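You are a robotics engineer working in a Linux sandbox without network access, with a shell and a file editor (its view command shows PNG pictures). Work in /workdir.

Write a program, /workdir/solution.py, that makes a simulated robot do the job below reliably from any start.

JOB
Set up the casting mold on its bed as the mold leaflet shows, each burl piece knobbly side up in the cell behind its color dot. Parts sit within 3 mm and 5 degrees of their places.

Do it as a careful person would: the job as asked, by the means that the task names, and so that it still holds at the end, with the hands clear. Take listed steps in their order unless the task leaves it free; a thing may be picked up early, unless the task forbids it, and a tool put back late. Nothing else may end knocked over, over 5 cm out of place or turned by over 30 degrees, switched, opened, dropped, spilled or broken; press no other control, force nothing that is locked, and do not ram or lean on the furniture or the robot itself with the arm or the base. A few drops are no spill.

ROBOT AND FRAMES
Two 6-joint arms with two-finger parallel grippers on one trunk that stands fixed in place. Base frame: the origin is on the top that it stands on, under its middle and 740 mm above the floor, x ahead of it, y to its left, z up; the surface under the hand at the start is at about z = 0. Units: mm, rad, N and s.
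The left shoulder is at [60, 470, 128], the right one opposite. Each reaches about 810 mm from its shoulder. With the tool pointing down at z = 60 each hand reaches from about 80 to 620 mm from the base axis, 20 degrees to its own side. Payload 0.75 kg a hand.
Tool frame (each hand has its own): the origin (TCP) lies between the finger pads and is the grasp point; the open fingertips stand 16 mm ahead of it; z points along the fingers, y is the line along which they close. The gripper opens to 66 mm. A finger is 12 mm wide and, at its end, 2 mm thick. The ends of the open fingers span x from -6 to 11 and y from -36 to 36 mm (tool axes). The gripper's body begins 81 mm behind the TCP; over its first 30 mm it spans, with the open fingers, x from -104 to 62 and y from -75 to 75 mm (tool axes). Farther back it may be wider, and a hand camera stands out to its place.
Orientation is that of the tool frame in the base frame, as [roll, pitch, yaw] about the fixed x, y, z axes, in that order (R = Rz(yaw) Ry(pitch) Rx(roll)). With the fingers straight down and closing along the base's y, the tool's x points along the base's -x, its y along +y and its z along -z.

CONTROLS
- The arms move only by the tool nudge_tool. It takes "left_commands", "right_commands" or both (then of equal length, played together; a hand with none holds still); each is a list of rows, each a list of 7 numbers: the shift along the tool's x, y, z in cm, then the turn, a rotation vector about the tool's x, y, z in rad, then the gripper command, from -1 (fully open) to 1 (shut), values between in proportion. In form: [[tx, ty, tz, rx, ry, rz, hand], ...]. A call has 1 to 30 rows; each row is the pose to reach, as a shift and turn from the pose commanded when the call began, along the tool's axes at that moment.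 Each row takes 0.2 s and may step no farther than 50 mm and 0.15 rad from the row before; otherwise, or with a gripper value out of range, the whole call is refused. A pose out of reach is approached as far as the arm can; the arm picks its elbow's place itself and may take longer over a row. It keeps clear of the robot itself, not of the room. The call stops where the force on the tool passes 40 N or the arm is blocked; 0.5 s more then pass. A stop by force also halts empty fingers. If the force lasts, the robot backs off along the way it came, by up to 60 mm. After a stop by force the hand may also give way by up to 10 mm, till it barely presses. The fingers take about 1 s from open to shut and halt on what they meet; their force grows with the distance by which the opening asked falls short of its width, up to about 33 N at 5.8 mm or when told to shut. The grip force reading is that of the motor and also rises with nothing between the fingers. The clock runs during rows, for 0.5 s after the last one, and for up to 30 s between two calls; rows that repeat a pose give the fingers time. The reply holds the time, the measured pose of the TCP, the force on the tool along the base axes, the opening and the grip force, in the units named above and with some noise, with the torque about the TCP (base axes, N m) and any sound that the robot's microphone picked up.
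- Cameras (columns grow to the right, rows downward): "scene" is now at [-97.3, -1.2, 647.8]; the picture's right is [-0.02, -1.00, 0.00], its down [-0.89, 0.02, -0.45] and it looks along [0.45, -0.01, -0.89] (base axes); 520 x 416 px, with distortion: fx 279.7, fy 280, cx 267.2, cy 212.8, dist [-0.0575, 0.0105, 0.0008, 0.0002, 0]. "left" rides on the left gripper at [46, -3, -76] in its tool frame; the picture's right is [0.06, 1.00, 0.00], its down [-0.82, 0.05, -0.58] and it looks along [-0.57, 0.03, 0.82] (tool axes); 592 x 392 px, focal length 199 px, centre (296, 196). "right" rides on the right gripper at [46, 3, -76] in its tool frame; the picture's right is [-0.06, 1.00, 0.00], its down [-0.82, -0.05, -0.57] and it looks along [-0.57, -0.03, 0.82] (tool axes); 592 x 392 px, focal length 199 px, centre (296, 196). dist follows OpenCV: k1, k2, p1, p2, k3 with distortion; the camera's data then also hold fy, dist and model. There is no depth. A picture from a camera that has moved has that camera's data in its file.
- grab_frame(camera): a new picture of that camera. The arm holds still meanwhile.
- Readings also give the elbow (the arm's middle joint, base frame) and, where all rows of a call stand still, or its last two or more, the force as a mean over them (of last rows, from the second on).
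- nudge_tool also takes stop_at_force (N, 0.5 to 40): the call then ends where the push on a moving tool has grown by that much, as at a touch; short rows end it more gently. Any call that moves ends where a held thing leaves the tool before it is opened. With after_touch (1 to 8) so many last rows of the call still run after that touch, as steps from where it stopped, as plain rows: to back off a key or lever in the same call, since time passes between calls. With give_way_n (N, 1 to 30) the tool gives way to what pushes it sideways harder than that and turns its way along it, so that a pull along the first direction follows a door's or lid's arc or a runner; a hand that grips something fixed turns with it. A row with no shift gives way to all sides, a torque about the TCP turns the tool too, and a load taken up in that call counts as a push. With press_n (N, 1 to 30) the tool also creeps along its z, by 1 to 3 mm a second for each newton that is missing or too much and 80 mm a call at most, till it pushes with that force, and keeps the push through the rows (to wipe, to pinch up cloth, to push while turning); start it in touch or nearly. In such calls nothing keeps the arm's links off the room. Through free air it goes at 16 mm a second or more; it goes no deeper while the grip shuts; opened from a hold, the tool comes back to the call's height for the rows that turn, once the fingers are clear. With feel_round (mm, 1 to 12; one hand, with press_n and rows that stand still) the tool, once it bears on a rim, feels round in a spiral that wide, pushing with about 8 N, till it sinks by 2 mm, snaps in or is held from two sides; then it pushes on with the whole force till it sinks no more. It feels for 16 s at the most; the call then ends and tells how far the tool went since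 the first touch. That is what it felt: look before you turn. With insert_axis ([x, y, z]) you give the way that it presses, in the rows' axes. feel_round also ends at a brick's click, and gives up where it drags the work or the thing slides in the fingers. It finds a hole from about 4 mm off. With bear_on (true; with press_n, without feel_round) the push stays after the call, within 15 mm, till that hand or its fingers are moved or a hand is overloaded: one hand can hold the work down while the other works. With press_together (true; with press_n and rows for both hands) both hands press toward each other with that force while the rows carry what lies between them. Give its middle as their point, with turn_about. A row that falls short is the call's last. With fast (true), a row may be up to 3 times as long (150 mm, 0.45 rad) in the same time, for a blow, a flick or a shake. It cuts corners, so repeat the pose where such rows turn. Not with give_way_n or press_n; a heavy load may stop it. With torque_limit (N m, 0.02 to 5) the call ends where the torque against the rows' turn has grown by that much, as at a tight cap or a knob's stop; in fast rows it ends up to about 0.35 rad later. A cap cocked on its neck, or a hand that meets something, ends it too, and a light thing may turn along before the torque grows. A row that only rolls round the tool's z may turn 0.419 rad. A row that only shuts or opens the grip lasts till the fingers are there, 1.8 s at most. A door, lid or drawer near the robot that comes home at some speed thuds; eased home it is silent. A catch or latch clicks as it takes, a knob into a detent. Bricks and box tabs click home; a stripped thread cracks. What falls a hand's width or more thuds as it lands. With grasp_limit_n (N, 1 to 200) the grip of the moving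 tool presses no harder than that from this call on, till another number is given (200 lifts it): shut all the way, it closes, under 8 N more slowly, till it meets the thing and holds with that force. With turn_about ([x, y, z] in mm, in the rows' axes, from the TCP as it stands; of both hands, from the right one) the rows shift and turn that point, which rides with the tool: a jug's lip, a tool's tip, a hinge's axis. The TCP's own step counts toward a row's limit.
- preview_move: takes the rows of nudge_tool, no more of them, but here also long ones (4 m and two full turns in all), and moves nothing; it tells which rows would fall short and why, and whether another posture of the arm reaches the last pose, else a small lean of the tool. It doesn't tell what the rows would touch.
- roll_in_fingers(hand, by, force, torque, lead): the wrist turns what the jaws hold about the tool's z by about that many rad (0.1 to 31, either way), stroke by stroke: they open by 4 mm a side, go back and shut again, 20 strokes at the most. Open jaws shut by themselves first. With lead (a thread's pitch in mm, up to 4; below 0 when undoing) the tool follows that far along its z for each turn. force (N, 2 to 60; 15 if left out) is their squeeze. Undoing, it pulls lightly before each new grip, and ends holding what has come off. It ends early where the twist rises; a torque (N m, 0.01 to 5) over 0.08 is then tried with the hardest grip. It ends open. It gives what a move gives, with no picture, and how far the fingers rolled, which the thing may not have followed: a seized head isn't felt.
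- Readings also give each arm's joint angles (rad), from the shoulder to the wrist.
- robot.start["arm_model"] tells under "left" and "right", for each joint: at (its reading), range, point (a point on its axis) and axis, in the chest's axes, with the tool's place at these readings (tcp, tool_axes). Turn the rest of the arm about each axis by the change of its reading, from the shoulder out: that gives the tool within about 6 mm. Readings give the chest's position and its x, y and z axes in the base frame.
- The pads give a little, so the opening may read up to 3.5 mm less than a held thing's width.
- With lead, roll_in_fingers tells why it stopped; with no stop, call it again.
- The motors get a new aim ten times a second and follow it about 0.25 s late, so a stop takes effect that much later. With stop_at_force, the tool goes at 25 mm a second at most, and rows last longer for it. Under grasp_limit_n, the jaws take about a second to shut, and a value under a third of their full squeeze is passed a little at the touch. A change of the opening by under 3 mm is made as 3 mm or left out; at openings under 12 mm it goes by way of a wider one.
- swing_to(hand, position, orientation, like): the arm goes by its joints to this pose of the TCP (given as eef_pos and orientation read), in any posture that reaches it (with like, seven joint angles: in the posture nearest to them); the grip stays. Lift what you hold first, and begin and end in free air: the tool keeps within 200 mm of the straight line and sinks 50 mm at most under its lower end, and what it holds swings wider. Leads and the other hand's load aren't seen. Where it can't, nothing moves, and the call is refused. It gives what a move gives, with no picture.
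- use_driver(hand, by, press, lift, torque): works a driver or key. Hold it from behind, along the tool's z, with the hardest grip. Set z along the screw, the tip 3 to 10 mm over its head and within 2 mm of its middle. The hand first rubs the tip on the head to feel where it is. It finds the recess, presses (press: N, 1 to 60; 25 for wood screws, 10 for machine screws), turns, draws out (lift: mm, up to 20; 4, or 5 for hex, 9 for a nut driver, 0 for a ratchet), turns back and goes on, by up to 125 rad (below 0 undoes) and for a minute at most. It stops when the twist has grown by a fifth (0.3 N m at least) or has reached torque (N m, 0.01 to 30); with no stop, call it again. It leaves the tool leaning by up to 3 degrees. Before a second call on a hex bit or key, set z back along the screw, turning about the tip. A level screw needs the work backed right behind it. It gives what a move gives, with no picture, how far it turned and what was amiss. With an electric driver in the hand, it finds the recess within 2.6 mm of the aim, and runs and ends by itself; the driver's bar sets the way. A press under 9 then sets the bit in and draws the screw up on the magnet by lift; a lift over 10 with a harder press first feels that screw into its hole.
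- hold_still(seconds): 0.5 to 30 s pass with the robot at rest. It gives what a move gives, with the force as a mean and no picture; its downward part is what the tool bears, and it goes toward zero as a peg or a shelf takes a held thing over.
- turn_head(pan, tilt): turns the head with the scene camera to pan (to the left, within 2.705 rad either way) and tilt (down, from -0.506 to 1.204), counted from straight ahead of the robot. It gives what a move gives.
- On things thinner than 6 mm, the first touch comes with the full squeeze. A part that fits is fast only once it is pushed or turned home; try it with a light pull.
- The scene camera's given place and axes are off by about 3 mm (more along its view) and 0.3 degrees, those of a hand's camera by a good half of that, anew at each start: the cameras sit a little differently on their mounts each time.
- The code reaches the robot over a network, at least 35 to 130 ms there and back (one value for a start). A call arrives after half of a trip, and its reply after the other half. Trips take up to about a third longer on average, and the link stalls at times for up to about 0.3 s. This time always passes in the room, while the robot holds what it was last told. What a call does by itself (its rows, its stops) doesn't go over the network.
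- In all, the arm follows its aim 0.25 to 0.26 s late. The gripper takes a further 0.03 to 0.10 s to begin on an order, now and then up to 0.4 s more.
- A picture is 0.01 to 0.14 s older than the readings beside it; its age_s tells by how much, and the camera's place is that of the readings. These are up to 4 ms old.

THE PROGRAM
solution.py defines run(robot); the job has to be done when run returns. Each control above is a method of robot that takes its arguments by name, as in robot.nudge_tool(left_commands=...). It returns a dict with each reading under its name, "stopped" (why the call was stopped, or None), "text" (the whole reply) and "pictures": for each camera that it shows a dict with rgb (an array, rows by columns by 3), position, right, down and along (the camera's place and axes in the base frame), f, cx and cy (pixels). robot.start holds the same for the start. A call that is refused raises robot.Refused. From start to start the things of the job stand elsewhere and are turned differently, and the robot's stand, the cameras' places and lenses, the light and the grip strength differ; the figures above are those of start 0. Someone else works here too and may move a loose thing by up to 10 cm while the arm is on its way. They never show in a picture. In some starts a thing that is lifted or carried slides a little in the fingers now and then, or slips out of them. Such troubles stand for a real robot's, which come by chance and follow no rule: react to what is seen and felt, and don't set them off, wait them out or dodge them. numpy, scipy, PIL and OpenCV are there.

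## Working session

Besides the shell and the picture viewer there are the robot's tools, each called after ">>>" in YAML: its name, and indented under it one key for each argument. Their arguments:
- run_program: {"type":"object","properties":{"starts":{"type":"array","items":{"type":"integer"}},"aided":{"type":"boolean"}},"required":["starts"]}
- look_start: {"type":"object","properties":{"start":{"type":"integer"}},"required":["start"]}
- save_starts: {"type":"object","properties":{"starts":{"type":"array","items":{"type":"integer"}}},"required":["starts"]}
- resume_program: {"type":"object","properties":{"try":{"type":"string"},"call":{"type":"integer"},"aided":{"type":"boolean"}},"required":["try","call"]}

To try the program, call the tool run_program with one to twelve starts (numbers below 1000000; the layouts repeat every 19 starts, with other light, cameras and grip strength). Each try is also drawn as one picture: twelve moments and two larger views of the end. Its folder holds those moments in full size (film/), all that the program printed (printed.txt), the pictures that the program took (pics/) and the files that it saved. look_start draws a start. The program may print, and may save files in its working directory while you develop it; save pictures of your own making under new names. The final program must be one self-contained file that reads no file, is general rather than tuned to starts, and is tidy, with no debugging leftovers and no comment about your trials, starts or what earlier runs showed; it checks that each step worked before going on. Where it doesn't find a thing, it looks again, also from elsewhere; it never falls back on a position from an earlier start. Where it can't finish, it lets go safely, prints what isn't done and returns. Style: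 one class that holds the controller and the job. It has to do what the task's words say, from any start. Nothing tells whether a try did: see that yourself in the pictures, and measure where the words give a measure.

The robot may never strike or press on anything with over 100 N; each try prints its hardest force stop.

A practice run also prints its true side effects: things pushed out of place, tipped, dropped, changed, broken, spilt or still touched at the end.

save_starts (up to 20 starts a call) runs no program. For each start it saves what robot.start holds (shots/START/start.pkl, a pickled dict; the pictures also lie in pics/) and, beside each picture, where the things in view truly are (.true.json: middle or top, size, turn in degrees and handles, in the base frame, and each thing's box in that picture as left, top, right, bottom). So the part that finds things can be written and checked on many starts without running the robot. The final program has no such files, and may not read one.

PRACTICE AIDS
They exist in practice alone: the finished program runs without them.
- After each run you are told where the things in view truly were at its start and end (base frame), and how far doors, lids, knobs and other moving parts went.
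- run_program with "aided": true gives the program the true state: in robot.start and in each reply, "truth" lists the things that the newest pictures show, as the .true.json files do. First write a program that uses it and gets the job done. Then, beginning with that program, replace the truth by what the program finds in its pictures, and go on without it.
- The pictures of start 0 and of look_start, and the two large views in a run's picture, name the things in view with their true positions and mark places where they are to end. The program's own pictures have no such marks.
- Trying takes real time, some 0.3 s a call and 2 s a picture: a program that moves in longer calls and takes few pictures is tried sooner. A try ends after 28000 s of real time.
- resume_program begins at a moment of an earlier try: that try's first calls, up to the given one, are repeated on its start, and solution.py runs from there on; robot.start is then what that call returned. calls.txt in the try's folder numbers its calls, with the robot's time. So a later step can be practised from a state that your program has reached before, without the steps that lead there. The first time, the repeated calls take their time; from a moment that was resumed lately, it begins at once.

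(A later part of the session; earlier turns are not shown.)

>>> run_program:
  starts: [4]

```text
start 4: the program ran to its end; ended at 1222 s after 828 calls; force stops 0; side effects: none; picture: runs/013_start4/film.png
truly, at the start (base frame, mm): slotted side wall middle [258.0, 218.0, 23.0], turned -79.0 degrees; red clamp yoke middle [487.0, 367.0, 20.0], turned -46.0 degrees; slotted side wall middle [139.0, 72.0, 23.0], turned -109.0 degrees; red clamp yoke middle [384.0, 81.0, 20.0], turned 159.0 degrees; white mold divider middle [102.0, -56.0, 25.0], turned -87.0 degrees; white mold divider middle [105.0, -100.0, 25.0], turned -87.0 degrees; white mold divider middle [107.0, -144.0, 25.0], turned -87.0 degrees; white mold divider middle [110.0, -188.0, 25.0], turned -87.0 degrees; blue burl piece middle [402.0, -266.0, 17.0], turned -88.0 degrees; orange burl piece middle [210.0, -369.0, 17.0], turned 146.0 degrees; purple burl piece middle [360.0, -114.0, 17.0], turned 143.0 degrees; mold leaflet middle [523.0, 65.0, 133.0], turned -90.0 degrees; divider holder middle [106.0, -122.0, 8.0], turned -87.0 degrees
truly, at the end (base frame, mm): slotted side wall middle [330.0, 0.0, 20.0], turned 85.0 degrees; red clamp yoke middle [487.0, 367.0, 20.0], turned -46.0 degrees; slotted side wall middle [258.0, -6.0, 20.0], turned 96.0 degrees; red clamp yoke middle [384.0, 81.0, 20.0], turned 159.0 degrees; white mold divider middle [102.0, -56.0, 25.0], turned -87.0 degrees; white mold divider middle [105.0, -100.0, 25.0], turned -87.0 degrees; white mold divider middle [107.0, -144.0, 25.0], turned -87.0 degrees; white mold divider middle [110.0, -188.0, 25.0], turned -87.0 degrees; blue burl piece middle [402.0, -266.0, 17.0], turned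 -88.0 degrees; orange burl piece middle [210.0, -369.0, 17.0], turned 146.0 degrees; purple burl piece middle [360.0, -114.0, 17.0], turned 143.0 degrees; white oil strainer middle [253.0, 490.0, 21.0], turned -90.0 degrees; red exhaust valve middle [253.0, 535.0, 17.0], turned -90.0 degrees; small steel washer middle [195.0, 555.0, 21.0], turned -90.0 degrees; short green vane middle [253.0, 580.0, 20.0], turned 0.0 degrees; pump parts board middle [225.0, 595.0, 12.0], turned -90.0 degrees
Trouble: the far wall does not go in
Trouble: the far wall does not go in
Trouble: the far wall does not go in
cpu 34.233377867
```

```bash
cd /workdir && grep -E "plan|FEEL|held|RECOVER|TEXT|SEATED" runs/013_start4/dbg.txt | cut -c1-160 | head -24; awk '/descend \(2.5/{n++} n==1' runs/013_start4/dbg.txt | cut -c1-130 | head -60
```

```text
[35 53s] plan wall [252. 211.] left near wall cost 8 lean 10 w 12.0 0.1s
[38 59s] plan wall [252. 211.] left near wall cost 8 lean 10 w 12.0 0.1s
[61 94s]   held ['115/121', '115/121'] change [-1.42  0.57 -0.3   0.01 -0.64  0.24]
[68 103s]   held ['113/118', '113/118'] change [ 0.01 -0.04  0.03  0.    0.04 -0.02]
[112 173s] FEEL near wall 2 False
[115 176s]   held ['110/116', '111/117'] change [-0.5  -0.19 -0.41 -0.   -1.89  0.13]
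[124 188s]   held ['107/111', '104/109'] change [ 0.02 -0.02 -0.04 -0.   -0.01 -0.06]
[169 259s] FEEL near wall 2 False
[172 262s]   held ['105/114', '107/115'] change [-0.48 -0.11 -0.07 -0.   -1.22  0.06]
[182 276s]   held ['101/107', '100/107'] change [ 0.01  0.01 -0.02 -0.   -0.02 -0.06]
[223 340s] FEEL near wall 3 False
[226 343s]   held ['105/114', '105/113'] change [-0.43  0.03 -0.14  0.   -1.24 -0.05]
[235 355s]   held ['104/111', '104/111'] change [-0.05  0.02  0.12  0.   -0.12 -0.01]
[262 399s] FEEL near wall 1.5 True
[263 399s]   held ['98/104', '98/104'] change [-0.06  0.   -0.14 -0.   -0.13 -0.02]
[268 404s] SEATED near wall True 171/182 [-0.14 -0.24  0.66  0.26  0.34 -0.06]
[268 404s] plan wall [134.  67.] left far wall cost 10 lean 30 w 12.0 0.1s
[272 409s] plan wall [133.  69.] left far wall cost 19 lean 10 w 12.0 0.1s
[295 449s]   held ['77/86', '77/86'] change [ 0.06  0.15 -0.07 -0.   -0.11  0.37]
[300 454s]   held ['75/80', '75/80'] change [ 0.03 -0.01 -0.04 -0.    0.01  0.01]
[342 521s] FEEL far wall 2 False
[345 524s]   held ['82/91', '82/91'] change [ 0.2   0.01 -0.28  0.    0.67 -0.09]
[353 535s]   held ['75/81', '75/81'] change [ 0.09  0.   -0.22 -0.    0.13 -0.04]
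[401 610s] FEEL far wall 2 False
[68 103s]    descend (2.5,) {'stride': 1.5}
[69 105s]     creep [ 0.5 -0.6 -1.5 -0.   0.  -0. ] -> [-2.31  1.31 14.    9.94  0.95  0.01] push 1.7/2.2
[70 107s]     creep [ 0.5 -0.2 -1.5 -0.   0.  -0. ] -> [-2.17  1.52 12.7   9.95  1.06 -0.06] push 0.9/2.0
[71 108s]     creep [ 0.3 -0.  -1.5 -0.   0.   0. ] -> [-2.08  1.43 11.51  9.95  1.06 -0.05] push 1.6/1.7
[72 110s]     creep [ 0.4 -0.  -1.5 -0.   0.   0. ] -> [-0.64  1.76 10.74  9.94  0.83 -0.02] push 2.9/1.7
[73 111s]     creep [ 0.   1.  -1.5 -0.   0.   0. ] -> [ 0.04  1.49 10.08  9.93  0.54 -0.09] push 1.8/1.7
[74 113s]     creep [ 0.4  1.4 -1.5  0.   0.   0. ] -> [-1.52  2.73  8.28  9.83  0.65 -0.11] push 0.5/1.7
[75 114s]     creep [ 0.  0. -1.  0.  0.  0.] -> [-1.36  2.55  7.6   9.83  0.54 -0.09] push 2.1/1.3
[76 116s]     creep [ 0.  0. -1.  0.  0.  0.] -> [-1.36  2.55  7.3   9.83  0.54 -0.09] push 2.7/1.3
[77 118s]     creep [ 0.  0. -1.  0.  0.  0.] -> [-0.98  2.66  7.02  9.82  0.41 -0.19] push 2.5/1.3
[78 119s]     creep [ 0.  0. -1.  0.  0.  0.] -> [-1.19  2.48  6.12  9.83  0.41 -0.18] push 1.9/1.3
[79 121s]     creep [ 0.  0. -1.  0.  0.  0.] -> [-0.99  2.48  5.82  9.83  0.41 -0.18] push 6.8/1.3
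[80 122s]     creep [0.  0.  2.5 0.  0.  0. ] -> [-0.99  2.48  5.82  9.83  0.41 -0.18] push 3.9/1.3
[81 124s]     creep [-1.3 -1.3  0.   0.   0.   0. ] -> [-0.99  2.48  5.82  9.83  0.41 -0.18] push 2.3/1.3
[82 126s]     creep [ 0.  0. -1.  0.  0.  0.] -> [-0.89  2.48  5.82  9.83  0.41 -0.18] push 3.6/1.3
[83 127s]     creep [ 0.  0. -1.  0.  0.  0.] -> [-0.89  2.48  5.82  9.83  0.41 -0.18] push 5.0/1.3
[84 129s]     creep [0.  0.  1.9 0.  0.  0. ] -> [-0.79  2.48  5.82  9.82  0.41 -0.18] push 3.0/1.3
[85 130s]     creep [-1.3 -1.3  0.   0.   0.   0. ] -> [0.15 1.79 6.21 9.81 0.46 0.21] push 2.3/1.3
[86 132s]     creep [ 0.  0. -1.  0.  0.  0.] -> [0.35 1.79 6.11 9.81 0.46 0.21] push 1.3/1.3
[87 133s]     creep [ 0.  0. -1.  0.  0.  0.] -> [0.47 1.69 6.01 9.81 0.45 0.09] push 3.4/1.3
[88 135s]     creep [ 0.  0. -1.  0.  0.  0.] -> [0.7  1.69 5.82 9.81 0.39 0.1 ] push 5.2/1.3
[89 136s]     creep [0. 0. 2. 0. 0. 0.] -> [0.7  1.8  5.72 9.81 0.39 0.1 ] push 2.6/1.3
[90 138s]     creep [-1.3 -1.3  0.   0.   0.   0. ] -> [0.65 1.69 5.81 9.81 0.46 0.21] push 2.3/1.3
[91 140s]     creep [ 0.  0. -1.  0.  0.  0.] -> [0.48 1.8  5.   9.82 0.58 0.2 ] push 3.8/1.3
[92 141s]     creep [ 0.  0. -1.  0.  0.  0.] -> [0.31 1.89 4.59 9.83 0.69 0.18] push 6.1/1.3
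[93 143s]     creep [0.  0.  2.3 0.  0.  0. ] -> [0.31 1.89 4.59 9.83 0.69 0.18] push 2.6/1.3
[94 145s]     creep [-1.3 -1.3  0.   0.   0.   0. ] -> [0.31 1.89 4.59 9.83 0.69 0.18] push 3.4/1.3
[95 146s]     creep [ 0.  0. -1.  0.  0.  0.] -> [0.31 1.79 4.59 9.83 0.69 0.18] push 4.6/1.3
[96 148s]     creep [0.  0.  1.8 0.  0.  0. ] -> [0.37 1.79 4.59 9.83 0.76 0.23] push 1.7/1.3
[97 149s]     creep [-1.3 -1.3  0.   0.   0.   0. ] -> [0.36 1.56 4.68 9.77 0.77 0.34] push 2.4/1.3
[98 151s]     creep [ 0.  0. -1.  0.  0.  0.] -> [0.29 1.55 4.67 9.77 0.89 0.32] push 2.9/1.3
[99 152s]     creep [ 0.  0. -1.  0.  0.  0.] -> [0.29 1.58 4.67 9.83 0.89 0.33] push 4.6/1.3
[100 154s]     creep [0.  0.  1.8 0.  0.  0. ] -> [0.21 1.68 4.66 9.83 1.01 0.37] push 3.7/1.3
[101 156s]     creep [-1.3 -1.3  0.   0.   0.   0. ] -> [0.22 1.33 4.44 9.78 1.17 0.28] push 3.8/1.3
[102 157s]     creep [ 0.  0. -1.  0.  0.  0.] -> [0.25 1.28 4.53 9.73 1.29 0.32] push 5.2/1.3
[103 159s]     creep [0. 0. 2. 0. 0. 0.] -> [0.25 1.28 4.53 9.73 1.29 0.32] push 2.0/1.3
[104 160s]     creep [-1.3 -1.3  0.   0.   0.   0. ] -> [0.27 1.31 4.71 9.79 1.41 0.37] push 2.7/1.3
[105 162s]     creep [ 0.  0. -1.  0.  0.  0.] -> [0.21 1.27 4.7  9.74 1.53 0.34] push 3.1/1.3
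[106 163s]     creep [ 0.  0. -1.  0.  0.  0.] -> [0.21 1.27 4.61 9.74 1.53 0.34] push 5.0/1.3
[107 165s]     creep [0.  0.  1.9 0.  0.  0. ] -> [0.21 1.37 4.61 9.74 1.53 0.34] push 4.3/1.3
[108 166s]     creep [-1.3 -1.3  0.   0.   0.   0. ] -> [0.13 1.26 4.69 9.74 1.66 0.44] push 3.2/1.3
[109 168s]     creep [ 0.  0. -1.  0.  0.  0.] -> [0.13 1.26 4.69 9.74 1.66 0.44] push 4.3/1.3
[110 170s]     creep [ 0.  0. -1.  0.  0.  0.] -> [0.08 1.33 4.39 9.86 1.71 0.45] push 7.5/1.3
[111 171s]     creep [0.  0.  2.8 0.  0.  0. ] -> [0.08 1.33 4.39 9.86 1.71 0.45] push 2.0/1.3
[112 173s]     creep [-1.3 -1.3  0.   0.   0.   0. ] -> [0.02 1.15 4.47 9.75 1.83 0.47] push 2.1/1.3
[112 173s] FEEL near wall 2 False
[115 176s]   cal left True 178/210 [-0.09 -0.04  0.09 -0.    0.03 -0.  ]
[115 176s]   held ['110/116', '111/117'] change [-0.5  -0.19 -0.41 -0.   -1.89  0.13]
[116 177s]    descend (11,) {}
[117 179s]     creep [-1.2 -0.3 -2.   0.5  0.   0. ] -> [-1.97  3.44 26.34 10.02  0.73  0.05] push -1.6/1.3
[118 180s]     creep [-1.  0. -2. -0.  0. -0.] -> [-1.38  2.34 26.03 10.02  0.73  0.05] push 1.6/0.4
[119 182s]     creep [-0.2  0.4 -2.  -0.   0.  -0. ] -> [-0.8   2.73 24.54 10.13  0.73  0.07] push 0.9/0.4
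[120 183s]     creep [-0.5  0.8 -2.  -0.   0.  -0. ] -> [ 0.63  2.3  23.98 10.17  0.33  0.13] push 1.9/0.6
[121 185s]     creep [-0.2  1.8 -2.   0.   0.3 -0. ] -> [-2.29  0.26 18.29  9.92  0.53 -0.29] push 0.3/0.6
[122 186s]     creep [ 1.2 -0.2 -1.6  0.   0.   0.2] -> [-2.3   0.37 17.99  9.92  0.53 -0.29] push 1.8/0.5
[123 188s]     creep [ 1.1 -0.2 -1.3  0.   0.   0.2] -> [-3.04  2.04 16.6   9.7   0.62 -0.03] push 1.0/0.5
[124 188s]   cal left True 164/188 [ 0.2   0.26 -0.02  0.    0.   -0.02]
[124 188s]   held ['107/111', '104/109'] change [ 0.02 -0.02 -0.04 -0.   -0.01 -0.06]
```

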